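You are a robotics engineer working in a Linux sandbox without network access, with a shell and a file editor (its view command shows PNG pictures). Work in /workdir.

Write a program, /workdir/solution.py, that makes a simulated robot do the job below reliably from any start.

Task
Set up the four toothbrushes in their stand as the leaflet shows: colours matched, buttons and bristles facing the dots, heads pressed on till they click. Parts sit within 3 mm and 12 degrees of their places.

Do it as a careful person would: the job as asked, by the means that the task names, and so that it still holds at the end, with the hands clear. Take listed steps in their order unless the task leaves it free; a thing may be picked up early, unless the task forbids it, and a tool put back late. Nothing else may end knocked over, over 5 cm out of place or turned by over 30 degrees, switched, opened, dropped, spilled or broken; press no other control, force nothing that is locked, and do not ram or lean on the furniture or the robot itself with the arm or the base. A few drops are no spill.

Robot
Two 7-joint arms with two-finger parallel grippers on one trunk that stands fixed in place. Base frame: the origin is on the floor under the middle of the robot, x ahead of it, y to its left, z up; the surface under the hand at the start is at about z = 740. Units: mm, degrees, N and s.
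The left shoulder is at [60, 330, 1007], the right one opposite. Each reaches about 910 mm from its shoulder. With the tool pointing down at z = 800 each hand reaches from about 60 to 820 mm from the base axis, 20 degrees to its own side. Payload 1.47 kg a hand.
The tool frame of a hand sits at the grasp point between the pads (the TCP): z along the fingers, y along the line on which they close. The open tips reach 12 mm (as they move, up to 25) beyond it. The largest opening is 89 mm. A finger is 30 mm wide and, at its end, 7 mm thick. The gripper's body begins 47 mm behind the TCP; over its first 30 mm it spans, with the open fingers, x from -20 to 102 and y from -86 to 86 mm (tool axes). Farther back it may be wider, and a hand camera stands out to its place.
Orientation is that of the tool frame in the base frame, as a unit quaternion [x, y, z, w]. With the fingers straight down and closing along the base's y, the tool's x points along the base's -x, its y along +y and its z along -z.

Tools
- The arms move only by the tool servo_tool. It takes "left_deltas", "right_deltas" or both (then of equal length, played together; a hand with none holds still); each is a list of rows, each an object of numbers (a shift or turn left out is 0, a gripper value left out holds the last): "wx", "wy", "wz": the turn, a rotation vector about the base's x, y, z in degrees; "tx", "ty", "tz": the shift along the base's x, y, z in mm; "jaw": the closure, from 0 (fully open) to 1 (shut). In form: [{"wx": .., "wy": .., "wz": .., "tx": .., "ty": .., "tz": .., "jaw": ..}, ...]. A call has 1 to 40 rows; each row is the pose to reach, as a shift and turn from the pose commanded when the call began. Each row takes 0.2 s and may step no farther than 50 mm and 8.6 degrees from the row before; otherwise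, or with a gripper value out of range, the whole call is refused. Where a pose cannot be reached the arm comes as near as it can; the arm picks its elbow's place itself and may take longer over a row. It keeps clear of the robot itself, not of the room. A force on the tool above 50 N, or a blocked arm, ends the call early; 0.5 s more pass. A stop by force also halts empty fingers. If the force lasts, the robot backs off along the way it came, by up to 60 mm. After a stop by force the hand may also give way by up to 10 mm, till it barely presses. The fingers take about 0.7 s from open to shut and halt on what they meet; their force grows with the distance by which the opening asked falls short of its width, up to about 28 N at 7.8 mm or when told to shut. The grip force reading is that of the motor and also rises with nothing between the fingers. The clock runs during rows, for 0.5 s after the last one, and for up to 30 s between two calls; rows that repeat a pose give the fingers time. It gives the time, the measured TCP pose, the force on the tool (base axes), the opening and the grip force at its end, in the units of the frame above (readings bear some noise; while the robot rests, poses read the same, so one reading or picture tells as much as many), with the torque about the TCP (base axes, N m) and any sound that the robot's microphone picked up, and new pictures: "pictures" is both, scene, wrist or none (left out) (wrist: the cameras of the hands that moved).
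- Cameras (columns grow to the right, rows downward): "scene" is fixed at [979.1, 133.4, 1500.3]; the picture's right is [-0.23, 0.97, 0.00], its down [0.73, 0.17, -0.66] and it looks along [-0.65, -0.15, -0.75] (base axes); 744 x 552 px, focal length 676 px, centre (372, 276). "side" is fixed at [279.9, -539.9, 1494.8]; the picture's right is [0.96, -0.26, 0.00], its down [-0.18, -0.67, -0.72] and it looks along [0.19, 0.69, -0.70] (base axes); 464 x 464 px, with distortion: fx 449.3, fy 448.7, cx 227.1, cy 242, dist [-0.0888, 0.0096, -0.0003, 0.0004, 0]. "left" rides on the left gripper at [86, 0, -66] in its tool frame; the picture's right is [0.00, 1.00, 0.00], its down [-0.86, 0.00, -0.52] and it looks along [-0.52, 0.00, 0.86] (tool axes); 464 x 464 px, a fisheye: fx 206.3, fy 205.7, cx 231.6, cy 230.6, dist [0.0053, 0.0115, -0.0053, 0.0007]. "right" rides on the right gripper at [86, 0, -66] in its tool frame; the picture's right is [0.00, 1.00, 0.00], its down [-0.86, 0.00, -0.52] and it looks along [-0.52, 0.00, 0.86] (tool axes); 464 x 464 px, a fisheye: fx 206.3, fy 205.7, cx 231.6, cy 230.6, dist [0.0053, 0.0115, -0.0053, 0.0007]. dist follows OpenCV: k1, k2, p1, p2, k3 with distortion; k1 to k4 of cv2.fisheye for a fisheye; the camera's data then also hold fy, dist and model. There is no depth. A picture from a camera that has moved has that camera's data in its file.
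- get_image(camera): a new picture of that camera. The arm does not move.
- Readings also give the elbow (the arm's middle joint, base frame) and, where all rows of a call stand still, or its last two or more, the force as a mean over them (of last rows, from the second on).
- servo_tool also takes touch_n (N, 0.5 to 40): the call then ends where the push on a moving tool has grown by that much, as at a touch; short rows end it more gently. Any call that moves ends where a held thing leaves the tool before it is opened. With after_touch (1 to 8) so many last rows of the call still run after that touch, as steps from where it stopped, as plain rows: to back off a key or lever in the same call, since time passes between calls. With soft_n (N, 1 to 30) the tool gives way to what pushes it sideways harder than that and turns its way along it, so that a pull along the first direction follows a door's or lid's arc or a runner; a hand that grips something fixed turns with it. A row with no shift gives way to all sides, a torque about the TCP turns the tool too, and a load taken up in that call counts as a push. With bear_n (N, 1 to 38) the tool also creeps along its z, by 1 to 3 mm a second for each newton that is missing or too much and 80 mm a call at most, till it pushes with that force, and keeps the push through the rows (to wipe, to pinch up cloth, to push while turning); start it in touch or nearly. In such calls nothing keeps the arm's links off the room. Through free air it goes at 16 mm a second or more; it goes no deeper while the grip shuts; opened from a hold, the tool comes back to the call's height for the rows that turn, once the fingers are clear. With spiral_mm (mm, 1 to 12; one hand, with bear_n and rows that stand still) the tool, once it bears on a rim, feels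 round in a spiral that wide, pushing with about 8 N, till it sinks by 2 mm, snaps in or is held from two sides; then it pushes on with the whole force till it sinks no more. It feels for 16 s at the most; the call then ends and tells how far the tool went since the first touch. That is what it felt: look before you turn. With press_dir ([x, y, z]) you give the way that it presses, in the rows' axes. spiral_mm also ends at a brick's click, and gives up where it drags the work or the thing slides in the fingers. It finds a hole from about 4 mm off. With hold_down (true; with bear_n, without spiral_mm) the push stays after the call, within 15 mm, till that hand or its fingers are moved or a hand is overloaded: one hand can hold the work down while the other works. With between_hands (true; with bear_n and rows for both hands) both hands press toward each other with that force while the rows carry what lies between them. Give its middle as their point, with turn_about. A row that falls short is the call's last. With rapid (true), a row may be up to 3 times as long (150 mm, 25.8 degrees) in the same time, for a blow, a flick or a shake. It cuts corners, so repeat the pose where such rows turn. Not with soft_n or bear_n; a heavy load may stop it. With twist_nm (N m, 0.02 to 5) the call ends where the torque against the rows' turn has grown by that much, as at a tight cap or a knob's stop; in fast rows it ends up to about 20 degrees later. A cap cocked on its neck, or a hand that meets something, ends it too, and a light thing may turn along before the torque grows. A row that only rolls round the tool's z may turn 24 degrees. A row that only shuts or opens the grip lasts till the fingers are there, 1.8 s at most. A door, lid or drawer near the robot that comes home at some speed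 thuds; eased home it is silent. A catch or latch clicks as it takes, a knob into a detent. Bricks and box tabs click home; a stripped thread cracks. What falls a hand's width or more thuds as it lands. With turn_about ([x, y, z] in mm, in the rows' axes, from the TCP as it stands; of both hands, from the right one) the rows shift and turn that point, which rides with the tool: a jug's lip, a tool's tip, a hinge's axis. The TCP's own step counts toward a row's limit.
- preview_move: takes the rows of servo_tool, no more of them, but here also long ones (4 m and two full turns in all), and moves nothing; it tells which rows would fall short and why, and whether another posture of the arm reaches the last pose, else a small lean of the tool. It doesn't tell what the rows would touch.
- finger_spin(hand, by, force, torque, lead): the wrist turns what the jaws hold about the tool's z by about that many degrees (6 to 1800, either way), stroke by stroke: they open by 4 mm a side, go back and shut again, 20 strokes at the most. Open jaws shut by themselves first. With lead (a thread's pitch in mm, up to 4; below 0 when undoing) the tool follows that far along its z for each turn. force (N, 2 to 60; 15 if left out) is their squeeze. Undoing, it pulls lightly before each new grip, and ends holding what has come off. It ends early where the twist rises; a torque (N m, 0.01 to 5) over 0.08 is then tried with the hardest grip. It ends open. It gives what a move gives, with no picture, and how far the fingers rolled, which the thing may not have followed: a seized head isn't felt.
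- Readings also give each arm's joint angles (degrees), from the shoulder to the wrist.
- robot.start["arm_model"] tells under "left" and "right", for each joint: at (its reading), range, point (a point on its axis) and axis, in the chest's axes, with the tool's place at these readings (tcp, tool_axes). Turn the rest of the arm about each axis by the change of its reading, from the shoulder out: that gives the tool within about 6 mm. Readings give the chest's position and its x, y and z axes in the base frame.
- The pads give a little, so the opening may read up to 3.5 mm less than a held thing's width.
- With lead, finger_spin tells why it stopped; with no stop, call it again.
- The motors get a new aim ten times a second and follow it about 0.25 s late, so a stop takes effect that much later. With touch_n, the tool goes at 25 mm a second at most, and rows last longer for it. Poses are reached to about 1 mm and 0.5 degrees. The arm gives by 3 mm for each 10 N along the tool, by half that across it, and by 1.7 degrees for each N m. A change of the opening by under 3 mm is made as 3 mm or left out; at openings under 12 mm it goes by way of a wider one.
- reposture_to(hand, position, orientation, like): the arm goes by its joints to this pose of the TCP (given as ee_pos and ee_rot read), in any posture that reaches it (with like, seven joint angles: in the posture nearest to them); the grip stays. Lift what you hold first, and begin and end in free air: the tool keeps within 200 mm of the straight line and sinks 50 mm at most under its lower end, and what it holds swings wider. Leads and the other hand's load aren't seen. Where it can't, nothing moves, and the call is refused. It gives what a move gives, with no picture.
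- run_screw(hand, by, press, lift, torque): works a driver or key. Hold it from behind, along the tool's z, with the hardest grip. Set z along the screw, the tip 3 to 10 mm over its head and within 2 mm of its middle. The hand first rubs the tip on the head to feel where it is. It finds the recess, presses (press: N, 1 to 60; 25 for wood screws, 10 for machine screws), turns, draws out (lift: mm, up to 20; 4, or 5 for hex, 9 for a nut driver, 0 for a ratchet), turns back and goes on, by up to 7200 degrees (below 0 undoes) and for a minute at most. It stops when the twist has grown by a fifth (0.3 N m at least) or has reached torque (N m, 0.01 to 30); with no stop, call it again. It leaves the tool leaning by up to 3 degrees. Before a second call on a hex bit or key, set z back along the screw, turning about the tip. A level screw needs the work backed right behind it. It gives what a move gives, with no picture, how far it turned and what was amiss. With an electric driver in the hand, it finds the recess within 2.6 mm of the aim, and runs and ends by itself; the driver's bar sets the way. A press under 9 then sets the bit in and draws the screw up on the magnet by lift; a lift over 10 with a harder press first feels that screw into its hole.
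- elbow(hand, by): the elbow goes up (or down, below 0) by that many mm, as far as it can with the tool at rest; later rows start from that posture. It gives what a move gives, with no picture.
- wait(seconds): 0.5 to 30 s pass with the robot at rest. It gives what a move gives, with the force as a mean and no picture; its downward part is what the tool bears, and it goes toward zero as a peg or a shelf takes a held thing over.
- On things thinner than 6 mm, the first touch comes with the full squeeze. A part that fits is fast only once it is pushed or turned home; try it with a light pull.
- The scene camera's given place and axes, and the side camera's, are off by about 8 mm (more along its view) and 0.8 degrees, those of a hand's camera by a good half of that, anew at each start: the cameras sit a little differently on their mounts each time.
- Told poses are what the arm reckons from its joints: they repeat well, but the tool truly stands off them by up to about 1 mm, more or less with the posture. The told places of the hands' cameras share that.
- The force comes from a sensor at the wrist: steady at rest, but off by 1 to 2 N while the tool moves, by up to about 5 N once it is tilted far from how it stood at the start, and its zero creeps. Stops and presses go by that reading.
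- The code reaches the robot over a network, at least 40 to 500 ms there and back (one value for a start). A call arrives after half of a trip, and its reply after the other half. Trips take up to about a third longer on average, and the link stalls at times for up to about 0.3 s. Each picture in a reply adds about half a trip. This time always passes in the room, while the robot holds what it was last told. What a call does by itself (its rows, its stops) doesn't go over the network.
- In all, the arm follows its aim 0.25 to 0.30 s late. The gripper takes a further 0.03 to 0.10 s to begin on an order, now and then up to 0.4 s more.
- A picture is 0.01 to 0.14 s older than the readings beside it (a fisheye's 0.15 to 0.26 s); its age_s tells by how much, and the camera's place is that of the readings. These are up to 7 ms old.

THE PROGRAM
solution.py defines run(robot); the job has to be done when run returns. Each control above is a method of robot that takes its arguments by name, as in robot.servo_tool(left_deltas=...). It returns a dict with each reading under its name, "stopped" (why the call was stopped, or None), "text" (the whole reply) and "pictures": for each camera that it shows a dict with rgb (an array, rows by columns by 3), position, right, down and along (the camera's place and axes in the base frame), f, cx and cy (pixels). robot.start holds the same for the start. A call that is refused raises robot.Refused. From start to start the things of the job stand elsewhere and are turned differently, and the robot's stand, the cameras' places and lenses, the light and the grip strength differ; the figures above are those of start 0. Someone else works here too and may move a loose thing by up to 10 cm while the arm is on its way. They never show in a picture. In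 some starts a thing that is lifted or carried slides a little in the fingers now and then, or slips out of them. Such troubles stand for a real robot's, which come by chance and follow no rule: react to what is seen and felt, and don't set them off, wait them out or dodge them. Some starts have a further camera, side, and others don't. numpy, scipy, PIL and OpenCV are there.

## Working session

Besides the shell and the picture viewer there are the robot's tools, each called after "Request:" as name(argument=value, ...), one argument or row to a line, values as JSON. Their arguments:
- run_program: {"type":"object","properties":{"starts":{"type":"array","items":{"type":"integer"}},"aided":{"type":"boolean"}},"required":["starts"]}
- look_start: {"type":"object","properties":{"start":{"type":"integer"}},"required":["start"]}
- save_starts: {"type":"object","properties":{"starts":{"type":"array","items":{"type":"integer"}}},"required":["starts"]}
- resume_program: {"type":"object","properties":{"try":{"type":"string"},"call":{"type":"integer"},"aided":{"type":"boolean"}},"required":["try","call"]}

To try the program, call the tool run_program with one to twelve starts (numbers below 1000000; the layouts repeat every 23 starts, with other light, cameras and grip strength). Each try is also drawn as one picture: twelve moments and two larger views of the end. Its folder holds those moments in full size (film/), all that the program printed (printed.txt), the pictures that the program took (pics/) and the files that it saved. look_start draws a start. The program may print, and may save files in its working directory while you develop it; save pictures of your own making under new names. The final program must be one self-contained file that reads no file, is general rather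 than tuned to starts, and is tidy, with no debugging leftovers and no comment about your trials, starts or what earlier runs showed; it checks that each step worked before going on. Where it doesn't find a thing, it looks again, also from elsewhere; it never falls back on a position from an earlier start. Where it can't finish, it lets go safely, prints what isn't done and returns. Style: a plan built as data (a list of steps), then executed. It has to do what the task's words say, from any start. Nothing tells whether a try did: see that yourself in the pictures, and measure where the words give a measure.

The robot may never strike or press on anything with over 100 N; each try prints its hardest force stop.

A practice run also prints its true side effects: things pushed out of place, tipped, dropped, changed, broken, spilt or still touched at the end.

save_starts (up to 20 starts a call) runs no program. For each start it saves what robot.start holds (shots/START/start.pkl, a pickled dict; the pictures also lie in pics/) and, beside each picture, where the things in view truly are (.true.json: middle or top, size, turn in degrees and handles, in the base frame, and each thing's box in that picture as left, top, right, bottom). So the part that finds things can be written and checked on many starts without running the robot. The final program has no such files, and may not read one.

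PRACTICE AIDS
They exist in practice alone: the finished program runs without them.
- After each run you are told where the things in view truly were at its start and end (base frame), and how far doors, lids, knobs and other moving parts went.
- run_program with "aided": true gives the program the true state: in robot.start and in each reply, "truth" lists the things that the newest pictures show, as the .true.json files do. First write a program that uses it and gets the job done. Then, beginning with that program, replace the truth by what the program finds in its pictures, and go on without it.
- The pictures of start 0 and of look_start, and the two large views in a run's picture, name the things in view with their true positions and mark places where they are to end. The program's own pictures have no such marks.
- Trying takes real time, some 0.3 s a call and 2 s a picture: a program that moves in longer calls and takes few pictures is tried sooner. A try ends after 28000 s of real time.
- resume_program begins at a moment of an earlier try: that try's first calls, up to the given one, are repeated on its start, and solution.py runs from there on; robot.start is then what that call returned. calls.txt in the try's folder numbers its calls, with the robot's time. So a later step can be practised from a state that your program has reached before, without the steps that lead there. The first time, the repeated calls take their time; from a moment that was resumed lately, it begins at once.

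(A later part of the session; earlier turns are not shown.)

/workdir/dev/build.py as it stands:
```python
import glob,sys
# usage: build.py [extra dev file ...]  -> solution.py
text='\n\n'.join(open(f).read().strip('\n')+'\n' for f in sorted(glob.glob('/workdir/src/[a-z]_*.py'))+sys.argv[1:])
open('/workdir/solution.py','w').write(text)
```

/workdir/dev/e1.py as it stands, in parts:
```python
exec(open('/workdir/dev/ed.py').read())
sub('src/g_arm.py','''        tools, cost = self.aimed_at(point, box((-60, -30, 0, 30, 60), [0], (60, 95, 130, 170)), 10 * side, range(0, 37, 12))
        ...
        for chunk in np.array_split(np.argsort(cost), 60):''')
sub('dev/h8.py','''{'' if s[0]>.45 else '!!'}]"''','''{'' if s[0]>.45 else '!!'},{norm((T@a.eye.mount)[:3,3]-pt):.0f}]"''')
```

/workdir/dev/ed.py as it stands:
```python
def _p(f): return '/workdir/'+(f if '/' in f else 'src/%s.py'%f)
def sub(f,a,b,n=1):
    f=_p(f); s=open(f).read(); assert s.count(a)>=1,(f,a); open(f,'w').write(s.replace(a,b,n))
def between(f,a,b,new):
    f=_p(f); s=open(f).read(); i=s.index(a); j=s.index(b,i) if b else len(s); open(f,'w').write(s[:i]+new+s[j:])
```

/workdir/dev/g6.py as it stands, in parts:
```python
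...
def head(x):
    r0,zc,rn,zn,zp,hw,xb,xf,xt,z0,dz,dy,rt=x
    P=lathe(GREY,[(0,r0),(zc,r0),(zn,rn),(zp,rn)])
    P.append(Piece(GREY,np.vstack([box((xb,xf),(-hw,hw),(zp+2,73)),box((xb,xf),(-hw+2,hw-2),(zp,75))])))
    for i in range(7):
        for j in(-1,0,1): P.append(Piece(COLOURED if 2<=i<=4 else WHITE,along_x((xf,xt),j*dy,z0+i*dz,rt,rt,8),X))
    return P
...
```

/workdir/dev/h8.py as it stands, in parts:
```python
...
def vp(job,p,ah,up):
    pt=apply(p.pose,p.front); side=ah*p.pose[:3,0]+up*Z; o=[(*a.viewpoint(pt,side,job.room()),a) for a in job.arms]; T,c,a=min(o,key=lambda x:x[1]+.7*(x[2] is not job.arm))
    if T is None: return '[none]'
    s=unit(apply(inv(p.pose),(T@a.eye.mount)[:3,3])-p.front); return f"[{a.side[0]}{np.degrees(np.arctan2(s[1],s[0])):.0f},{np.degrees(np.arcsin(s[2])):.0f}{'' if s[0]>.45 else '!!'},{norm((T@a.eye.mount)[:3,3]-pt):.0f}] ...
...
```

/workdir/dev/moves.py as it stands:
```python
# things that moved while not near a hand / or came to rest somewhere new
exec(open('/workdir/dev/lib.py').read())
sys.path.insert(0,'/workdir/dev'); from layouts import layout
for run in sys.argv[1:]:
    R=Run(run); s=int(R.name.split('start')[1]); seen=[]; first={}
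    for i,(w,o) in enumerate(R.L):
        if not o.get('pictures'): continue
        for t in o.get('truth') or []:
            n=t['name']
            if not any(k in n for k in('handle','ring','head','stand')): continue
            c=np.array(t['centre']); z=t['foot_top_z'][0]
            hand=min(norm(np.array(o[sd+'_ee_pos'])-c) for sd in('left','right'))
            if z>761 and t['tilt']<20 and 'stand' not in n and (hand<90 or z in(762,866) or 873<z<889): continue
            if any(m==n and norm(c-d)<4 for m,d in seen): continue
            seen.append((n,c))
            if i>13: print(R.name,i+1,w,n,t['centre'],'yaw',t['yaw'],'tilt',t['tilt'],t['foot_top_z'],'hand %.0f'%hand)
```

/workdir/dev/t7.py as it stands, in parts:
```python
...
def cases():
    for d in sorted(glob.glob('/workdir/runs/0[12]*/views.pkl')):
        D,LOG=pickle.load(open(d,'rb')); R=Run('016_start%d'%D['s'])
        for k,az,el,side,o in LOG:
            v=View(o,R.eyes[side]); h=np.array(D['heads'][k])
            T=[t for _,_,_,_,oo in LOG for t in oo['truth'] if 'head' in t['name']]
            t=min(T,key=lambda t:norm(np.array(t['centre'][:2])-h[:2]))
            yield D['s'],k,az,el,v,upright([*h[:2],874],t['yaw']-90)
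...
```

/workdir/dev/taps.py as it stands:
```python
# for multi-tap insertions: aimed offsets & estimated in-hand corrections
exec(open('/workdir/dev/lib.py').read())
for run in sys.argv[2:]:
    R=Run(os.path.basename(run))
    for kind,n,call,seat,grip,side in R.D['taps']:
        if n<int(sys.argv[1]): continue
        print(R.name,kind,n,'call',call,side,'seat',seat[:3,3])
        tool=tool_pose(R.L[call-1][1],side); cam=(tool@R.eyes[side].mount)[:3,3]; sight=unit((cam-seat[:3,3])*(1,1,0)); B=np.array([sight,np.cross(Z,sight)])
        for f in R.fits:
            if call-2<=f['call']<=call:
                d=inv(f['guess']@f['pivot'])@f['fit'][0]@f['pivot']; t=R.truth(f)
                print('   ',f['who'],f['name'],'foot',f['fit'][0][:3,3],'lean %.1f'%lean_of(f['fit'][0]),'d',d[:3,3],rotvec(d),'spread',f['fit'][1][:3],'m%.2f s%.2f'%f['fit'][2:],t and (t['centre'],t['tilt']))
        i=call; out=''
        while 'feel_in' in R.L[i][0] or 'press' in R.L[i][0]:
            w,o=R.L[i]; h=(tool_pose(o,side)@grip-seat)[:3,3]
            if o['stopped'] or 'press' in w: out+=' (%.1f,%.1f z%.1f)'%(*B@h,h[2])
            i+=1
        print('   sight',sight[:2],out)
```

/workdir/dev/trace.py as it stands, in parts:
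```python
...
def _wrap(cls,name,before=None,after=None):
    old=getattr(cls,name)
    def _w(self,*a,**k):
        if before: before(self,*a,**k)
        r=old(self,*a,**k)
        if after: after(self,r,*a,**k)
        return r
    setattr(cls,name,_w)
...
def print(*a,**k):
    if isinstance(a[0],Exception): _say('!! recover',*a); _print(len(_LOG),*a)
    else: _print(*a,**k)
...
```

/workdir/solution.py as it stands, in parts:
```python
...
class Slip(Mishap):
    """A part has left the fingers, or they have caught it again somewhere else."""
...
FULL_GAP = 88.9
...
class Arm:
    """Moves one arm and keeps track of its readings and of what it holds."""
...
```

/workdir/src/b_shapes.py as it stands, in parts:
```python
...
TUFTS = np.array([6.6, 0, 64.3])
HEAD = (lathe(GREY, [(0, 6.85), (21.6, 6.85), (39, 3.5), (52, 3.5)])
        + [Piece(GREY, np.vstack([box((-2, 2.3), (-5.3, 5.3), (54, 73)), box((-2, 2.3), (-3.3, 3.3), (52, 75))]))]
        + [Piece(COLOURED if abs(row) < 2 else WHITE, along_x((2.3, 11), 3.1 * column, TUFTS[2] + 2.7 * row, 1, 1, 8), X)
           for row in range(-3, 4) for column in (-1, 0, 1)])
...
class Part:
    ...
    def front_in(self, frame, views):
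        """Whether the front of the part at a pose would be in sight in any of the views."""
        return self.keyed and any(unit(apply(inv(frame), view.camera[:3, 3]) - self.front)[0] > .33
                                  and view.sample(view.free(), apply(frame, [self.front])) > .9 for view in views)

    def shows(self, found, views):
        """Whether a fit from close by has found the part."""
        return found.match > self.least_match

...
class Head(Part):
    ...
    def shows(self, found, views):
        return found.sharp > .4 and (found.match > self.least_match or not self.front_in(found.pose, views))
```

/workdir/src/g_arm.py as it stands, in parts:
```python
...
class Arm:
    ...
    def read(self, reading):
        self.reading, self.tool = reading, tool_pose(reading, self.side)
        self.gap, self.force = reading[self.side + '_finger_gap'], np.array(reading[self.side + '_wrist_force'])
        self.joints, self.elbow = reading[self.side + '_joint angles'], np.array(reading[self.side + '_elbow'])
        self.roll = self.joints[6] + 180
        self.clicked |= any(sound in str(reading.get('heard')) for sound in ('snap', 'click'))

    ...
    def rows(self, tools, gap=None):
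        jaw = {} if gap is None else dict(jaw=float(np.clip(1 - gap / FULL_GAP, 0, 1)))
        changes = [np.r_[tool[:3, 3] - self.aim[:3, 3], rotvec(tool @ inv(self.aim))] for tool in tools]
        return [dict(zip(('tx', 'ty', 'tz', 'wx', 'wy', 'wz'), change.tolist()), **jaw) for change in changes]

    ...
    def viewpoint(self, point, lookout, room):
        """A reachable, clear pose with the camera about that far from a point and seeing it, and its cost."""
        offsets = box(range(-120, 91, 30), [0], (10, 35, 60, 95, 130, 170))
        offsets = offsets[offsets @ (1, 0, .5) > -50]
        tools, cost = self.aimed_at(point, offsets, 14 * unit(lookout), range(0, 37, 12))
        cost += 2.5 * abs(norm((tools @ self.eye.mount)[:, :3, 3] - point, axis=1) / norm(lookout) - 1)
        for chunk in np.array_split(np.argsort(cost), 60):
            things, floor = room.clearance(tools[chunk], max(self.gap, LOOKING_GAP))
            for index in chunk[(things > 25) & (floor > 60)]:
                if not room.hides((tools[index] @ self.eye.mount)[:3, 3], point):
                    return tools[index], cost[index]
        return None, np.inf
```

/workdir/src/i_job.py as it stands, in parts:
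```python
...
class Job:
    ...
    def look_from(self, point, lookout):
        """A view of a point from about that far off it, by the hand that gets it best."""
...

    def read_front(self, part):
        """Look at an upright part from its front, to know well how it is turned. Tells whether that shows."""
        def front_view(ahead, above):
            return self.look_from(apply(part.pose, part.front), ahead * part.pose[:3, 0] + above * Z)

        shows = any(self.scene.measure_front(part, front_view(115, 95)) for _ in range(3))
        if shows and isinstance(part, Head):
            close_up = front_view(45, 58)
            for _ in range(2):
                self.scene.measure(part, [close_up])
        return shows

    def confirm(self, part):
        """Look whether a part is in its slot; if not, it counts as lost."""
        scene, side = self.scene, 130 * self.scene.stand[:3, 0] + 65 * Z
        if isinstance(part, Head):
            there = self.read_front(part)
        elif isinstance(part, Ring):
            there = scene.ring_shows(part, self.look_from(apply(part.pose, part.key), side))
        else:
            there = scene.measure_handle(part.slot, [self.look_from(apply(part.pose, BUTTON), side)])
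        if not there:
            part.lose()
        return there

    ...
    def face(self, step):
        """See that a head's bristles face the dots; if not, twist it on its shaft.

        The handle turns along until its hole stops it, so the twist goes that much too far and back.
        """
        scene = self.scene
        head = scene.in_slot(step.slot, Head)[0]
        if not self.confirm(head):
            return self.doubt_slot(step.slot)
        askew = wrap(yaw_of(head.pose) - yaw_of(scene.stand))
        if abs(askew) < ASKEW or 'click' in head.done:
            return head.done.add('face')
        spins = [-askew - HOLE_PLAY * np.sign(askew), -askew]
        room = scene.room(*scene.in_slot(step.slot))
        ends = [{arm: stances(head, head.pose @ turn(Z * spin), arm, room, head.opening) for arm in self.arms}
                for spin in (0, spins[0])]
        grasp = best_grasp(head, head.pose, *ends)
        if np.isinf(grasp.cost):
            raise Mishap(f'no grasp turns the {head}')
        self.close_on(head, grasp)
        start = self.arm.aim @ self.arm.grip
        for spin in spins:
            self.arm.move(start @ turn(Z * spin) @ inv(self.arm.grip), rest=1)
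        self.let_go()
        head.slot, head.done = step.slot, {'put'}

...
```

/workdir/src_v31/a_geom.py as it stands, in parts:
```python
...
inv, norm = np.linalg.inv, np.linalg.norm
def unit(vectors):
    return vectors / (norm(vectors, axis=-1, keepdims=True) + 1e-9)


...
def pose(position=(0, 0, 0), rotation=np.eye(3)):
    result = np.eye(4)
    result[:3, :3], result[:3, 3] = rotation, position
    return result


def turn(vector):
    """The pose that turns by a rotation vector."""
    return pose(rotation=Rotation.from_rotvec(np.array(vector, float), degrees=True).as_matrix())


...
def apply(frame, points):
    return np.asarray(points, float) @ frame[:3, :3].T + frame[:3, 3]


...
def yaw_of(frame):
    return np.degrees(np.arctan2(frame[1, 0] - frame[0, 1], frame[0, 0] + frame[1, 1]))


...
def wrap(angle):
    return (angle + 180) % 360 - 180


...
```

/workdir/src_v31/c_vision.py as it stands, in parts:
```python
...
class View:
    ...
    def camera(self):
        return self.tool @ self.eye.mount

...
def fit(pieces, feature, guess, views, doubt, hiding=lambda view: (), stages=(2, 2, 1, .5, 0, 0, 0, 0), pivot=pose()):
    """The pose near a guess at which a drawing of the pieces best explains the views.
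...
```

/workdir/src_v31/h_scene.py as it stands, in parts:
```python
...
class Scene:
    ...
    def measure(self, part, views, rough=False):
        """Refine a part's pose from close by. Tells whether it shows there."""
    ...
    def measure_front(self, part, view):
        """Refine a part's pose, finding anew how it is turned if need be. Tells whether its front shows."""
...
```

```bash
cd /workdir && cat > dev/t10.py <<'EOF'
exec(open('/workdir/dev/t7.py').read().split("if __name__")[0])
rng=np.random.default_rng(0); H=Head('teal'); rows=[]
for s,k,az,el,v,tp in cases():
    u=unit(apply(inv(tp),v.camera[:3,3])-TUFTS); es=[]
    for d in(-12,12):
        a=rng.uniform(0,7); g=pose((np.cos(a),np.sin(a),0))@tp@turn(Z*d)
        for _ in range(2): g=fit(HEAD,H.feature,g,[v],(2,2,.7,.5,.5,6),lambda v:[],(1.5,1,.5,0,0,0)).pose
        es.append(wrap(yaw_of(g)-yaw_of(tp)))
    rows.append((np.degrees(np.arcsin(u[2])),np.degrees(np.arctan2(u[1],u[0])),*es))
r=np.array(rows)
for lo,hi in((30,50),(50,58),(58,65),(65,72),(72,80),(80,90)):
    q=r[(r[:,0]>=lo)&(r[:,0]<hi)]; print(lo,hi,len(q),' '.join('%.0f/%.0f'%tuple(x[2:]) for x in q))
EOF
time python3 dev/t10.py
```

```text
30 50 11 -2/-2 0/0 -1/-1 0/0 -0/-0 4/6 -1/-1 -4/-3 -1/-1 -3/-2 0/0
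50 58 11 -2/-2 2/2 2/2 -1/-1 2/2 -3/-3 -2/-2 -1/-1 -1/-1 3/4 -4/-1
58 65 23 -0/-0 -1/-1 1/1 -1/-1 2/2 0/2 -1/-1 -1/-1 -1/-1 -0/-0 1/1 -0/-0 0/1 1/1 1/1 2/2 -0/-0 -2/-2 2/2 -2/-2 -1/-1 -1/-1 -2/-2
65 72 18 1/1 -1/-1 -1/-1 2/16 -2/-2 -1/-1 -1/-1 -1/-1 0/0 -0/-0 -0/-0 0/0 -0/0 -2/-2 -2/-2 -0/0 -0/-0 -1/-0
72 80 6 2/2 -1/-2 1/1 2/2 0/0 0/0
80 90 11 1/1 -15/-13 3/14 -12/1 -6/-7 1/1 -1/7 12/12 -2/-2 2/10 -13/-13
real	1m6.532s
user	1m4.235s
sys	0m0.841s
```

```bash
cd /workdir && python3 - <<'EOF'
exec(open('/workdir/dev/ed.py').read())
sub('g_arm','14 * unit(lookout)','22 * unit(lookout)')
sub('g_arm','cost += 2.5 * abs(','cost += 2 * abs(')
sub('i_job','front_view(45, 58)','front_view(55, 58)')
sub('dev/h8.py','45,58','55,58',9)
EOF
(python3 dev/h8.py 0 1 2 5 19 22 > /tmp/a.txt &  python3 dev/h8.py 3 7 10 13 16 20 > /tmp/b.txt; wait; cat /tmp/a.txt /tmp/b.txt)
```

```text
0: [l8,41,153]l90/0 [l-17,46,198]l90/0 [r2,49,153]l90/0 [l-2,41,153]l90/0 l135/8 l15/0 l75/0 l60/0 [l3,41,153][l3,41,153]l30/0[l3,41,153][l10,44,94] [l13,47,171][l-2,54,94]l150/8[l8,46,152][l-8,60,80] [l-2,41,153][l13,41,114]l30/16[l-4,45,152][l-10,61,80] [l3,41,153][l3,54,94]r330/8[r-2,46,153][r6,61,81]
1: [l3,41,154]r90/24 [l-22,45,198]l270/24 [l4,55,138]l270/16 [l-7,41,154]l0/0 r75/16 r300/16 r195/8 r90/0 [l4,37,154][r-32,53,95]r330/16[r17,49,140][r-4,63!!,95] [r-7,47,172][r-22,53,95]r330/16[r17,51,179][r-25,65!!,95] [l-7,41,154][l8,41,115]l30/24!12[l8,42,154][l-12,58,94] [l-2,41,154][l-2,49,133]l30/16[l11,40,154][l-12,58,94]
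2: [l-4,41,153]l180/8 [l-24,41,153]l180/8 [l11,55,137]l90/8 [l1,41,153]l90/0 r285/16 r315/8 r135/0 r135/8 [l-9,41,153][r-23,56,153]l195/16[r8,37,154][l-13,54,80] [l1,47,171][l1,56,152]l210/16[r-4,45,172][r-14,54,95] [l6,41,153][l6,41,114]r330/8[r14,41,154][r-14,54,95] [r2,41,154][r2,42,115]l30/16[r14,41,154][r-14,54,95]
5: [l4,41,154]l90/0 [l-20,47,199]l90/0 [l14,48,218]l90/0 [l-6,41,154]l90/0 l135/16 l135/8 r270/8 r135/0 [l-1,41,154][l-1,41,154]l210/8[r7,35,154][l37,60!!,80] [l9,34,178][l12,56,138]l90/0[r12,36,154][r-11,54,95] [l-1,34,178][l14,55,153]l255/8[r1,44,171][r-11,53,95] [l-6,41,154][l-6,49,133]l90/0[r4,35,178][r-11,53,95]
19: [l9,47,172]r180/8 [r-7,47,153]r90/16 [r-12,38,155]r270/24 [r-12,41,155]r270/8 r210/0 r240/8 r270/8 r240/8 [r-17,41,155][r6,59,81]r330/8[r-17,41,155][r-18,61,81] [l-4,46,172][l-5,48,133]r210/0[r-10,45,153][r3,59,81] [r-7,41,155][r-22,41,116]r330/16[r-9,45,153][r8,47,81] [r-28,44,153][r-26,59,81]r240/8!15[r-8,46,153][r11,48,81]
22: [l5,47,171]r180/16 [r4,46,153]l90/24 [l-25,47,152]l180/16 [l-0,41,153]l90/8 r285/8 r240/16 r270/16 r240/16 [r-5,41,154][r8,61,81]r330/8[r-12,46,153][r-0,49,81] [r5,48,172][r6,56,153]r150/16!13[r-13,38,172][r9,48,81] [l5,41,153][l5,54,94]l150/16[l3,38,171][l-6,53,80] [l1,37,153][r-34,54,95]l150/16[l2,46,152][l14,46,94]
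3: [l13,47,172]l0/0 [l12,44,153]l90/0 [l-16,48,153]l90/0 [l8,41,154]l90/0 l45/0 l135/8 l120/8 r90/0 [l3,41,154][r-28,61!!,116]l30/0[l2,45,139][l4,53,95] [l3,34,178][l3,55,153]l30/8[l3,46,178][l4,70!!,80] [l13,34,178][l5,55,138]r15/16[r-4,39,178][r21,62!!,95] [l-2,41,154][l-2,41,115]r330/8[r-4,39,178][r21,62!!,95]
7: [l5,47,171]r180/16 [r3,46,153]r180/16 [r14,36,217]l180/16 [l-0,41,154]l90/8 r285/8 r240/16 r270/16 r240/16 [r-5,41,154][r5,61,81]r330/8[r-13,46,153][r-3,50,81] [r5,48,171][r5,56,153]r150/16!13[r-14,38,171][r7,49,81] [l-10,41,154][l5,53,94]l150/16[l3,38,171][l-6,52,80] [l5,38,154][l-12,54,115]l150/24!12[l3,38,171][l-11,49,80]
10: [l13,47,171]l0/8 [l3,41,153]l90/0 [l-17,47,152]l90/0 [l-7,41,153]l90/0 l180/16 r105/8 r75/0 r90/0 [r-12,41,154][r4,56,153]l30/8[l-2,52,114][l-2,52,114] [l3,41,153][l3,41,153]l30/8[l-19,51,153][l3,71!!,80] [l6,45,152][l13,56,152]l105/0!14[r-12,41,154][l3,71!!,80] [l-2,41,153][l-2,49,132]r330/8[r-12,41,154][r19,62!!,94]
13: [l3,41,154]r90/0 [r-1,52,200]l270/8 [l-2,55,153]l270/0 [l-7,41,154]r90/0 r60/0 r210/8 r105/0 r75/0 [r8,55,154][r8,55,154]r330/8[r-5,41,155][r-5,53,96] [l3,39,154][l-0,47,133]r330/8[r-5,47,173][r-5,70!!,81] [l-7,41,154][l8,49,133]l30/16[l3,35,178][l-19,58,95] [l-2,41,154][l-2,49,133]l30/16[l-5,34,178][l-19,58,95]
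16: [l8,47,171]l0/0 [l13,47,171]l270/0 [r7,37,155]l270/0 [l3,41,154]r90/0 r120/8 r90/0 r75/0 r330/0 [l-2,41,154][l-2,41,154]l30/0[l5,41,154][l5,53,95] [l-2,47,171][l-2,55,153]r330/16[r5,47,172][r4,70!!,81] [l-7,47,171][l-7,47,171]r285/16!13[r5,34,179][r4,70!!,81] [r8,41,155][r8,49,134]r330/24[r5,34,179][r4,70!!,81]
20: [l9,47,171]r90/0 [r-1,47,171]r270/0 [r8,36,153]r270/16 [r-11,41,153]r90/0 r75/0 r210/0 r60/0 r75/0 [r-6,47,171][r-6,56,152]r150/0[r26,49,152][r17,64!!,80] [l-10,36,154][r-31,54,94]r210/8[l3,41,154][r8,53,80] [l-6,41,154][l9,41,115]r210/0[l-15,36,154][l7,54,94] [r-1,41,153][r-1,42,114]l30/8[l-3,45,171][l7,53,94]
```

```bash
cd /workdir && python3 - <<'EOF'
exec(open('/workdir/dev/ed.py').read())
between('i_job','    def read_front(self, part):','    def confirm(','''    def look_at_front(self, part, ahead=115, above=95):
        return self.look_from(apply(part.pose, part.front), ahead * part.pose[:3, 0] + above * Z)

    def read_front(self, part):
        """Look at an upright part from its front, to know how it is turned. Tells whether that shows."""
        return any(self.scene.measure_front(part, self.look_at_front(part)) for _ in range(3))

''')
sub('i_job','''        askew = wrap(yaw_of(head.pose)''','''        close_up = self.look_at_front(head, 58, 54)
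        for _ in range(2):
            scene.measure(head, [close_up])
        askew = wrap(yaw_of(head.pose)''')
sub('dev/h8.py','+(vp(job,p,55,58) if isinstance(p,Head) else \'\')','')
sub('dev/h8.py','out+=vp(job,p,115,95)+vp(job,p,55,58)','out+=vp(job,p,58,54)')
EOF
(python3 dev/h8.py 3 10 13 > /tmp/a.txt &  python3 dev/h8.py 16 1 20 > /tmp/b.txt; wait; cat /tmp/a.txt /tmp/b.txt | sed 's/.* [lr][0-9]*\/[0-9]* [lr][0-9]*\/[0-9]* //'); cat src/d_search.py
```

```text
[l3,41,154]l30/0[l4,53,95] [l3,34,178]l30/8[l19,61,116] [l13,34,178]r15/16[r21,62!!,95] [l-2,41,154]r330/8[r21,62!!,95]
[r-12,41,154]l30/8[l-2,52,114] [l3,41,153]l30/8[l3,71!!,80] [l6,45,152]l105/0!14[l33,53,94] [l-2,41,153]r330/8[r-12,41,154]
[r8,55,154]r330/8[r-5,53,96] [l3,39,154]r330/8[r-5,55,154] [l-7,41,154]l30/16[l-19,58,95] [l-2,41,154]l30/16[l-19,58,95]
[l-2,41,154]l30/0[l5,53,95] [l-2,47,171]r330/16[r20,60,116] [l-7,47,171]r285/16!13[r20,60,116] [r8,41,155]r330/24[r20,60,116]
[l4,37,154]r330/16[r-4,63!!,95] [r-7,47,172]r330/16[r-25,65!!,95] [l-7,41,154]l30/24!12[l-12,58,94] [l-2,41,154]l30/16[l-12,58,94]
[r-6,47,171]r150/0[r27,47,94] [l-10,36,154]r210/8[r8,53,80] [l-6,41,154]r210/0[l7,54,94] [r-1,41,153]l30/8[l7,53,94]
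# ------------------------------------------------------------------- searching the work surface

class Evidence:
    """How strongly a set of views, taken together, shows a feature at points in the room."""

    def __init__(self, views, feature, hiding=lambda view: ()):
        self.layers = []
        for view in views:
            free = view.free(hiding(view))
            self.layers.append((view, np.dstack([feature(view.rgb) * free, free]).astype(np.float32)))

    def at(self, points):
        total = sum(view.sample(layer, points) for view, layer in self.layers)
        return total[..., 0] / np.maximum(total[..., 1], min(2, len(self.layers)))

    def on(self, frames, probes):
        """The feature at the probe points of each of many frames."""
        return self.at(np.einsum('nij,pj->npi', frames[:, :3, :3], probes) + frames[:, None, :3, 3])


def level_grid(zone, height, step):
    xs, ys = np.meshgrid(np.arange(*zone[0], step), np.arange(*zone[1], step))
    return np.dstack([xs, ys, np.full(xs.shape, height)])


def spots(evidence, zone, height, radius, count):
    """The places on a level where the feature makes a spot of about that radius."""
    grid = level_grid(zone, height, 2)
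    value = evidence.at(grid)
    value = blur(value, radius / 4) - blur(value, radius)
    peaks = (value >= cv2.dilate(value, np.ones((7, 7), np.uint8))) & (value > .02)
    return grid[peaks][np.argsort(-value[peaks])[:count]]


def spread_round(points, attitudes, step):
    """Frames at each point, in each attitude, turned about the vertical in steps."""
    turned = np.array([turn(Z * yaw) @ attitude for yaw in range(0, 360, step) for attitude in attitudes])
    frames = np.tile(turned, (len(points), 1, 1))
    frames[:, :3, 3] += np.repeat(points, len(turned), 0)
    return frames


def search_stand(views, zone, height, hiding=lambda view: (), colours=None):
    """The stand's rough pose and the colours of its dots, or None unless enough dots show.

    All four are needed to read the colours, three if those are known.
    """
    tints = [Evidence(views, printed(colour), hiding) for colour in COLOURS]
    seeds = np.vstack([spots(tint, zone, height, 7, 10) for tint in tints[:3]])
    if not len(seeds):
        return None
    frames = spread_round(seeds, [pose(-mark) for mark in DOTS], 2)
    around = (DOTS[:, None] + [(0, 14, 0), (0, -14, 0), (-11, 0, 0)]).reshape(-1, 3)
    votes = np.array([tint.on(frames, DOTS) - tint.on(frames, around).reshape(-1, 4, 3).mean(-1) for tint in tints])
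    orders = np.array([[*map(COLOURS.index, colours)]] if colours else [*itertools.permutations(range(4))])
    votes = votes.transpose(1, 0, 2)[:, orders, range(4)]
    light = Evidence(views, lambda rgb: rgb.min(-1))
    between = light.on(frames, (HOLES[1:] + HOLES[:-1]) / 2).mean(1) + 1
    holes = ramp(light.on(frames, HOLES) / between[:, None], .95, .75).mean(1)
    score = votes.mean(-1) + .5 * holes[:, None]
    best, order = np.unravel_index(score.argmax(), score.shape)
    if (votes[best, order] > .2).sum() < (3 if colours else 4) or score.max() < (.55 if colours else .7):
        return None
    return frames[best], [COLOURS[index] for index in orders[order]]


def candidates(part, views, zone, places, hiding):
    """Likely poses of a part, best first. places lists levels, each with the attitudes on it."""
    tint = Evidence(views, part.feature, hiding)
    white = Evidence(views, pale, hiding) if isinstance(part, Head) else None
    found = []
    for level, attitudes in places:
        height = level + np.mean([apply(attitude, part.key)[2] for attitude in attitudes])
        seeds = spots(tint, zone, height, part.spot, 12)
        seeds[:, 2] = level
        for seed in seeds:
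            frames = spread_round(seed[None], attitudes, 10)
            score = tint.on(frames, part.inside).mean(1) - np.max([tint.on(frames, p).mean(1) for p in part.outside], 0)
            if white:
                body = white.on(frames, on_axis(range(4, 75, 6))).mean(1) - white.on(frames, ovals((10, 40), 16)).mean(1)
                score = np.sqrt(max(score.max(), 0)) * (.5 + body)
            found.append((score.max(), frames[score.argmax()]))
    kept = []
    for score, frame in sorted(found, key=lambda item: -item[0]):
        if score > .1 and all(norm((apply(frame, part.key) - apply(other, part.key)) * (1, 1, 3)) > 15 for other in kept):
            kept.append(frame)
    return kept


def best_views(frame, part, views, hiding, count=3):
    """The views that show the most of a part at a pose, and the largest."""
    points, coloured = apply(frame, part.balls[:, :3]), apply(frame, part.inside)

    def worth(view):
        shown = view.sample(view.free(hiding(view)), points).mean()
        colour = view.sample(part.feature(view.rgb).astype(np.float32), coloured).mean()
        return shown * (.3 + colour) / norm(view.camera[:3, 3] - points.mean(0))
    return sorted(views, key=worth)[-count:]


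def identify(part, guess, views, hiding):
    """A part's fit from a rough place and any spin."""
    views = best_views(guess, part, views, hiding, 10)
    if isinstance(part, Head) and stands(guess):
        frame = round_tufts(part, guess, views[-4:], hiding)
    else:
        frame = fit_body(part, guess, views[-3:], 3, hiding)
        frame = best_spin(part, frame, views, hiding) if part.keyed else frame
    views = views[-3:] + [view for view in views[:-3] if part.front_in(frame, [view])][-2:]
    return fit_part(part, frame, views, 1.5, hiding)
```

```bash
cd /workdir && sed -i 's/self.front)\[0\] > .33/self.front)[0] > .3/' src/b_shapes.py && for s in 39 42 43 44 45; do echo "-- $s"; grep -v "^taps\|^yaws" runs/016_start$s/printed.txt; done; python3 dev/moves.py $(cd runs; ls -d 016_* 015_*) 2>&1 | cut -c1-170 | head -50
```

```text
-- 39
53 the pink handle has slipped in the fingers
54 search pink handle
108 the green ring has slipped in the fingers
-- 42
28 the yellow handle has slipped in the fingers
29 search yellow handle
32 no grasp brings the yellow handle to its place
32 search yellow handle
-- 43
66 the blue handle has slipped in the fingers
-- 44
83 the blue ring has slipped in the fingers
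84 search blue ring
-- 45
51 the front of the pink handle does not show
51 search pink handle
62 the pink handle has slipped in the fingers
015_start1 66 let_go/set_down green toothbrush handle [565.0, 65.0, 818.0] yaw 165.0 tilt 0 [752.0, 884.0] hand 108
015_start1 228 let_go/give new brush head [655.0, -84.0, 759.0] yaw -128.0 tilt 85 [747.0, 771.0] hand 250
015_start1 395 travel/look_at toothbrush stand [657.0, -67.0, 776.0] yaw 126.0 tilt 3 [752.0, 799.0] hand 199
015_start1 395 travel/look_at blue toothbrush handle [696.0, -130.0, 838.0] yaw 135.0 tilt 3 [771.0, 905.0] hand 196
015_start1 395 travel/look_at pink toothbrush handle [665.0, -89.0, 835.0] yaw 127.0 tilt 3 [768.0, 902.0] hand 161
015_start1 395 travel/look_at pink marker ring [664.0, -87.0, 877.0] yaw -42.0 tilt 3 [872.0, 881.0] hand 131
015_start1 395 travel/look_at green toothbrush handle [635.0, -47.0, 832.0] yaw 125.0 tilt 3 [765.0, 899.0] hand 137
015_start1 395 travel/look_at green marker ring [634.0, -45.0, 874.0] yaw -121.0 tilt 3 [869.0, 878.0] hand 101
015_start1 395 travel/look_at new brush head [586.0, 18.0, 925.0] yaw 109.0 tilt 28 [887.0, 962.0] hand 57
015_start1 395 travel/look_at new brush head [626.0, -116.0, 758.0] yaw -141.0 tilt 91 [750.0, 767.0] hand 219
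015_start1 396 travel/look_at toothbrush stand [649.0, -71.0, 773.0] yaw 121.0 tilt 6 [752.0, 794.0] hand 232
015_start1 396 travel/look_at blue toothbrush handle [688.0, -138.0, 831.0] yaw 128.0 tilt 6 [764.0, 898.0] hand 255
015_start1 396 travel/look_at blue marker ring [692.0, -136.0, 873.0] yaw -78.0 tilt 6 [868.0, 878.0] hand 238
015_start1 396 travel/look_at pink toothbrush handle [662.0, -93.0, 831.0] yaw 120.0 tilt 6 [764.0, 898.0] hand 211
015_start1 396 travel/look_at pink marker ring [665.0, -91.0, 873.0] yaw -51.0 tilt 6 [868.0, 878.0] hand 190
015_start1 396 travel/look_at green marker ring [639.0, -47.0, 873.0] yaw -128.0 tilt 6 [868.0, 878.0] hand 145
015_start1 396 travel/look_at yellow toothbrush handle [609.0, -4.0, 831.0] yaw 120.0 tilt 6 [764.0, 898.0] hand 141
015_start1 396 travel/look_at yellow marker ring [612.0, -2.0, 873.0] yaw -58.0 tilt 6 [868.0, 877.0] hand 106
015_start1 396 travel/look_at new brush head [582.0, 56.0, 758.0] yaw -170.0 tilt 91 [750.0, 767.0] hand 194
015_start1 396 travel/look_at new brush head [622.0, -117.0, 758.0] yaw -159.0 tilt 91 [750.0, 767.0] hand 269
015_start1 404 travel/look_at toothbrush stand [659.0, -69.0, 773.0] yaw 115.0 tilt 6 [752.0, 794.0] hand 219
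015_start1 404 travel/look_at blue toothbrush handle [691.0, -141.0, 831.0] yaw 121.0 tilt 6 [764.0, 898.0] hand 233
015_start1 404 travel/look_at pink toothbrush handle [669.0, -93.0, 831.0] yaw 114.0 tilt 6 [764.0, 898.0] hand 192
015_start1 404 travel/look_at pink marker ring [672.0, -92.0, 873.0] yaw -57.0 tilt 6 [868.0, 878.0] hand 171
015_start1 404 travel/look_at green toothbrush handle [647.0, -46.0, 831.0] yaw 105.0 tilt 6 [764.0, 898.0] hand 160
015_start1 404 travel/look_at green marker ring [650.0, -44.0, 873.0] yaw -140.0 tilt 6 [868.0, 878.0] hand 133
015_start1 404 travel/look_at yellow toothbrush handle [625.0, 1.0, 831.0] yaw 112.0 tilt 6 [764.0, 898.0] hand 140
015_start1 404 travel/look_at yellow marker ring [629.0, 3.0, 873.0] yaw -67.0 tilt 6 [868.0, 877.0] hand 109
015_start1 407 travel/look_from blue marker ring [695.0, -139.0, 873.0] yaw -84.0 tilt 6 [868.0, 878.0] hand 149
015_start1 420 travel/look_at green toothbrush handle [651.0, -48.0, 832.0] yaw 102.0 tilt 9 [764.0, 899.0] hand 155
015_start1 420 travel/look_at green marker ring [658.0, -48.0, 873.0] yaw -143.0 tilt 9 [867.0, 878.0] hand 131
015_start10 194 let_go/set_down new brush head [656.0, 112.0, 789.0] yaw 145.0 tilt 0 [752.0, 827.0] hand 76
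015_start12 276 let_go/give new brush head [479.0, -17.0, 777.0] yaw -43.0 tilt 119 [749.0, 805.0] hand 226
015_start2 141 let_go/set_down green toothbrush handle [591.0, 57.0, 818.0] yaw 15.0 tilt 0 [752.0, 884.0] hand 106
015_start2 383 let_go/give new brush head [611.0, -172.0, 760.0] yaw -171.0 tilt 95 [748.0, 771.0] hand 240
015_start3 133 travel/line_up pink marker ring [602.0, -108.0, 756.0] yaw -140.0 tilt 180 [752.0, 760.0] hand 187
015_start3 144 travel/line_up pink marker ring [599.0, 74.0, 929.0] yaw 134.0 tilt 180 [925.0, 933.0] hand 22
015_start3 145 line_up/give pink marker ring [598.0, 74.0, 907.0] yaw 134.0 tilt 180 [903.0, 911.0] hand 22
015_start3 150 let_go/give pink marker ring [599.0, 74.0, 870.0] yaw 135.0 tilt 180 [866.0, 874.0] hand 80
015_start4 112 let_go/set_down blue toothbrush handle [507.0, 22.0, 818.0] yaw 31.0 tilt 0 [752.0, 884.0] hand 108
015_start9 255 let_go/set_down new brush head [494.0, 244.0, 790.0] yaw 38.0 tilt 0 [752.0, 827.0] hand 75
016_start39 56 travel/look_at pink toothbrush handle [643.0, 197.0, 818.0] yaw -105.0 tilt 0 [752.0, 884.0] hand 154
016_start42 28 travel/line_up yellow toothbrush handle [519.0, 62.0, 764.0] yaw -93.0 tilt 90 [749.0, 778.0] hand 253
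016_start42 44 let_go/set_down yellow toothbrush handle [611.0, -205.0, 818.0] yaw -156.0 tilt 0 [752.0, 884.0] hand 106
```

```bash
cd /workdir && cat > dev/drop.py <<'EOF'
import random as _random, inspect as _inspect
_DROP=dict(rng=None,done=set(),now=None)
def _mark(s,r,p,slot):
    if _DROP['rng'] is None: _DROP['rng']=_random.Random(int(abs(s.scene.stand[0,3])*1000))
    if id(p) not in _DROP['done']:
        _DROP['done'].add(id(p))
        if _DROP['rng'].random()<.3: _DROP['now']=p
_wrap(Job,'take',None,_mark)
_follow=Arm.follow
def follow(self,tools,gap=None,**k):
    tools=list(tools)
    if self.load and _DROP['now'] is self.load and _inspect.stack(0)[1].function=='travel' and len(tools)>5:
        _DROP['now']=None; n=_DROP['rng'].randint(1,min(17,len(tools)-4)); rows=self.rows(tools[:n+2])
        for r in rows[n:]: r['jaw']=float(1-(self.gap+14)/FULL_GAP)
        self.read(self.robot.servo_tool(**{self.side+'_deltas':rows})); self.aim=self.tool
        raise Slip(f'the {self.load} was DROPPED')
    return _follow(self,tools,gap,**k)
Arm.follow=follow
EOF
python3 dev/build.py dev/trace.py dev/drop.py && python3 -c "import ast;ast.parse(open('solution.py').read())"
```

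```text
(no output)
```

Request:
run_program(
  starts=[46,47,48,49,50,51,52,53,54,55,56,57],
  aided=true,
)

```text
start 46: the program ran to its end; ended at 1229 s after 436 calls; force stops 0; side effects: none; picture: runs/021_start46/film.png
truly, at the start (base frame, mm): toothbrush stand middle [525.0, 32.0, 770.0], turned -93.0 degrees; blue toothbrush handle middle [417.0, 162.0, 818.0], turned -68.0 degrees; blue marker ring middle [544.0, -189.0, 764.0], turned -93.0 degrees; pink toothbrush handle middle [576.0, 240.0, 818.0], turned -123.0 degrees; pink marker ring middle [479.0, -186.0, 764.0], turned -93.0 degrees; green toothbrush handle middle [508.0, 188.0, 818.0], turned -93.0 degrees; green marker ring middle [547.0, -130.0, 764.0], turned -93.0 degrees; yellow toothbrush handle middle [446.0, 246.0, 818.0], turned -43.0 degrees; yellow marker ring middle [482.0, -126.0, 764.0], turned -93.0 degrees; new brush head middle [399.0, 48.0, 789.0], turned -93.0 degrees; new brush head middle [396.0, -18.0, 789.0], turned -58.0 degrees; new brush head middle [393.0, -81.0, 789.0], turned -118.0 degrees; new brush head middle [389.0, -147.0, 789.0], turned -78.0 degrees; grey work board middle [480.0, 24.0, 753.0], turned -93.0 degrees; toothbrush leaflet middle [763.0, -25.0, 873.0], turned -90.0 degrees
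truly, at the end (base frame, mm): toothbrush stand middle [525.0, 32.0, 770.0], turned -93.0 degrees; blue toothbrush handle middle [535.0, 110.0, 828.0], turned -95.0 degrees; blue marker ring middle [535.0, 109.0, 870.0], turned 73.0 degrees; pink toothbrush handle middle [532.0, 57.0, 828.0], turned -93.0 degrees; pink marker ring middle [533.0, 57.0, 870.0], turned 8.0 degrees; green toothbrush handle middle [530.0, 5.0, 828.0], turned -94.0 degrees; green marker ring middle [530.0, 5.0, 870.0], turned 41.0 degrees; yellow toothbrush handle middle [415.0, 154.0, 818.0], turned -120.0 degrees; yellow marker ring middle [482.0, -126.0, 764.0], turned -93.0 degrees; new brush head middle [484.0, -249.0, 746.0], turned -80.0 degrees; new brush head middle [530.0, 57.0, 911.0], turned -93.0 degrees; new brush head middle [539.0, 289.0, 754.0], turned -147.0 degrees; new brush head middle [533.0, 110.0, 911.0], turned -93.0 degrees; boat funnel middle [495.0, 635.0, 762.0], turned -90.0 degrees; boat funnel middle [495.0, 690.0, 762.0], turned -90.0 degrees; funnel crown middle [415.0, 711.0, 746.0], turned -90.0 degrees
65 the yellow handle was DROPPED
66 search yellow handle
69 no grasp brings the yellow handle to its place
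69 search yellow handle
72 no grasp brings the yellow handle to its place
72 search yellow handle
75 no grasp brings the yellow handle to its place
75 search yellow handle
78 no grasp brings the yellow handle to its place
78 search yellow handle
148 put_aside
153 the yellow handle does not go on
157 the yellow handle is not where it was
157 search yellow handle
182 the blue ring was DROPPED
183 search blue ring
223 the green ring was DROPPED
224 search green ring
234 no grasp brings the green ring to its place
234 search green ring
243 no grasp brings the green ring to its place
243 search green ring
252 no grasp brings the green ring to its place
252 search green ring
261 no grasp brings the green ring to its place
261 search green ring
270 no grasp brings the green ring to its place
270 search green ring
330 the teal head was DROPPED
331 put_aside
339 the teal head is not where it was
339 search teal head
398 the teal head was DROPPED
399 put_aside
408 the teal head is not where it was
408 search teal head
420 no grasp brings the teal head to its place
420 search teal head
423 no grasp brings the teal head to its place
423 search teal head
426 no grasp brings the teal head to its place
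426 search teal head
429 no grasp brings the teal head to its place
429 search teal head
432 no grasp brings the teal head to its place
432 search teal head
435 no grasp brings the teal head to its place
not done: put handle yellow
not done: put ring yellow
not done: put head green
not done: face head green
not done: click head green
not done: put head yellow
not done: face head yellow
not done: click head yellow
taps Ha1 Ha1 Ha1 Ha14 Ri1 Ri1 Ri1 He1 He1
yaws b-2 p0 g-1 n0 n0

start 47: the program ran to its end; ended at 999 s after 334 calls; force stops 0; side effects: none; picture: runs/021_start47/film.png
truly, at the start (base frame, mm): toothbrush stand middle [695.0, -47.0, 770.0], turned 149.0 degrees; blue toothbrush handle middle [568.0, 117.0, 818.0], turned -63.0 degrees; blue marker ring middle [725.0, -223.0, 764.0], turned -88.0 degrees; pink toothbrush handle middle [719.0, 208.0, 818.0], turned -118.0 degrees; pink marker ring middle [660.0, -225.0, 764.0], turned -88.0 degrees; green toothbrush handle middle [656.0, 150.0, 818.0], turned -88.0 degrees; green marker ring middle [723.0, -163.0, 764.0], turned -88.0 degrees; yellow toothbrush handle middle [589.0, 203.0, 818.0], turned -38.0 degrees; yellow marker ring middle [658.0, -165.0, 764.0], turned -88.0 degrees; new brush head middle [560.0, 2.0, 789.0], turned -88.0 degrees; new brush head middle [562.0, -65.0, 789.0], turned -53.0 degrees; new brush head middle [565.0, -127.0, 789.0], turned -113.0 degrees; new brush head middle [567.0, -194.0, 789.0], turned -73.0 degrees; funnel crown middle [565.0, 673.0, 746.0], turned -90.0 degrees; funnel crown middle [565.0, 611.0, 746.0], turned -90.0 degrees; wheelhouse roof middle [575.0, 765.0, 750.0], turned -100.0 degrees
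truly, at the end (base frame, mm): toothbrush stand middle [695.0, -47.0, 770.0], turned 149.0 degrees; blue toothbrush handle middle [759.0, -92.0, 828.0], turned 149.0 degrees; blue marker ring middle [728.0, -206.0, 756.0], turned -66.0 degrees; pink toothbrush handle middle [678.0, 40.0, 786.0], turned 136.0 degrees; pink marker ring middle [660.0, -225.0, 764.0], turned -88.0 degrees; green toothbrush handle middle [669.0, -38.0, 828.0], turned 149.0 degrees; green marker ring middle [669.0, -38.0, 870.0], turned -92.0 degrees; yellow toothbrush handle middle [624.0, -12.0, 828.0], turned 151.0 degrees; yellow marker ring middle [624.0, -12.0, 870.0], turned -76.0 degrees; new brush head middle [625.0, -10.0, 911.0], turned 150.0 degrees; new brush head middle [671.0, -37.0, 911.0], turned 148.0 degrees; new brush head middle [514.0, -180.0, 755.0], turned -129.0 degrees; new brush head middle [564.0, -6.0, 758.0], turned -45.0 degrees
26 the blue handle was DROPPED
27 search blue handle
68 the pink handle was DROPPED
69 search pink handle
73 no grasp brings the pink handle to its place
73 search pink handle
76 no grasp brings the pink handle to its place
76 search pink handle
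81 the pink handle is not where it was
81 search pink handle
85 no grasp brings the pink handle to its place
85 search pink handle
88 no grasp brings the pink handle to its place
88 search pink handle
91 no grasp brings the pink handle to its place
91 search pink handle
94 no grasp brings the pink handle to its place
102 the green handle was DROPPED
103 search green handle
155 the blue ring was DROPPED
156 search blue ring
161 no grasp brings the blue ring to its place
161 search blue ring
164 no grasp brings the blue ring to its place
164 search blue ring
167 no grasp brings the blue ring to its place
167 search blue ring
170 no grasp brings the blue ring to its place
170 search blue ring
173 no grasp brings the blue ring to its place
173 search blue ring
176 no grasp brings the blue ring to its place
176 search blue ring
179 no grasp brings the blue ring to its place
211 the teal head was DROPPED
212 put_aside
219 the teal head is not where it was
219 search teal head
236 the teal head was DROPPED
237 put_aside
243 the teal head is not where it was
243 search teal head
not done: put handle pink
not done: put ring blue
not done: put ring pink
not done: put head blue
not done: face head blue
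not done: click head blue
not done: put head pink
not done: face head pink
not done: click head pink
taps Ha1 Ha1 Ha1 Ri1 Ri1 He1 He1
yaws b0 g0 y2 n1 n-1

start 48: the program ran to its end; ended at 1306 s after 490 calls; force stops 0; side effects: none; picture: runs/021_start48/film.png
truly, at the start (base frame, mm): toothbrush stand middle [634.0, -41.0, 770.0], turned -133.0 degrees; blue toothbrush handle middle [539.0, 126.0, 818.0], turned -71.0 degrees; blue marker ring middle [645.0, -233.0, 764.0], turned -96.0 degrees; pink toothbrush handle middle [702.0, 193.0, 818.0], turned -126.0 degrees; pink marker ring middle [580.0, -226.0, 764.0], turned -96.0 degrees; green toothbrush handle middle [632.0, 146.0, 818.0], turned -96.0 degrees; green marker ring middle [652.0, -173.0, 764.0], turned -96.0 degrees; yellow toothbrush handle middle [573.0, 208.0, 818.0], turned -46.0 degrees; yellow marker ring middle [587.0, -166.0, 764.0], turned -96.0 degrees; new brush head middle [514.0, 13.0, 789.0], turned -96.0 degrees; new brush head middle [507.0, -53.0, 789.0], turned -61.0 degrees; new brush head middle [500.0, -115.0, 789.0], turned -121.0 degrees; new brush head middle [493.0, -181.0, 789.0], turned -81.0 degrees; funnel crown middle [515.0, 673.0, 746.0], turned -90.0 degrees; funnel crown middle [515.0, 611.0, 746.0], turned -90.0 degrees; boat funnel middle [595.0, 590.0, 762.0], turned -90.0 degrees
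truly, at the end (base frame, mm): toothbrush stand middle [636.0, -41.0, 770.0], turned -132.0 degrees; blue toothbrush handle middle [693.0, 13.0, 828.0], turned -129.0 degrees; blue marker ring middle [693.0, 13.0, 870.0], turned -4.0 degrees; pink toothbrush handle middle [658.0, -26.0, 828.0], turned -131.0 degrees; pink marker ring middle [659.0, -26.0, 870.0], turned 13.0 degrees; green toothbrush handle middle [623.0, -64.0, 828.0], turned -132.0 degrees; green marker ring middle [628.0, -90.0, 792.0], turned 8.0 degrees; yellow toothbrush handle middle [588.0, -103.0, 828.0], turned -134.0 degrees; yellow marker ring middle [588.0, -103.0, 870.0], turned 28.0 degrees; new brush head middle [657.0, -24.0, 912.0], turned -133.0 degrees; new brush head middle [691.0, 14.0, 911.0], turned -134.0 degrees; new brush head middle [587.0, -102.0, 911.0], turned -129.0 degrees; new brush head middle [525.0, -68.0, 760.0], turned 110.0 degrees; boat funnel middle [595.0, 535.0, 762.0], turned -90.0 degrees; funnel crown middle [515.0, 611.0, 746.0], turned -90.0 degrees; boat funnel middle [595.0, 590.0, 762.0], turned -90.0 degrees
106 the green ring was DROPPED
107 search green ring
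116 no grasp brings the green ring to its place
116 search green ring
125 no grasp brings the green ring to its place
125 search green ring
134 no grasp brings the green ring to its place
134 search green ring
143 no grasp brings the green ring to its place
143 search green ring
152 no grasp brings the green ring to its place
152 search green ring
161 no grasp brings the green ring to its place
161 search green ring
170 no grasp brings the green ring to its place
178 the yellow ring was DROPPED
179 search yellow ring
183 no grasp brings the yellow ring to its place
183 search yellow ring
186 no grasp brings the yellow ring to its place
186 search yellow ring
189 no grasp brings the yellow ring to its place
189 search yellow ring
245 put_aside
249 the yellow ring does not go on
275 the teal head was DROPPED
276 search teal head
347 put_aside
351 the teal head does not go on
not done: put ring green
not done: put head green
not done: face head green
not done: click head green
taps Ha1 Ha1 Ha1 Ha1 Ri1 Ri1 Ri14 Ri1 He14 He1 He1 He1
yaws b3 p1 g0 y-2 n-1 n-2 n3

start 49: the program ran to its end; ended at 669 s after 233 calls; force stops 0; side effects: none; picture: runs/021_start49/film.png
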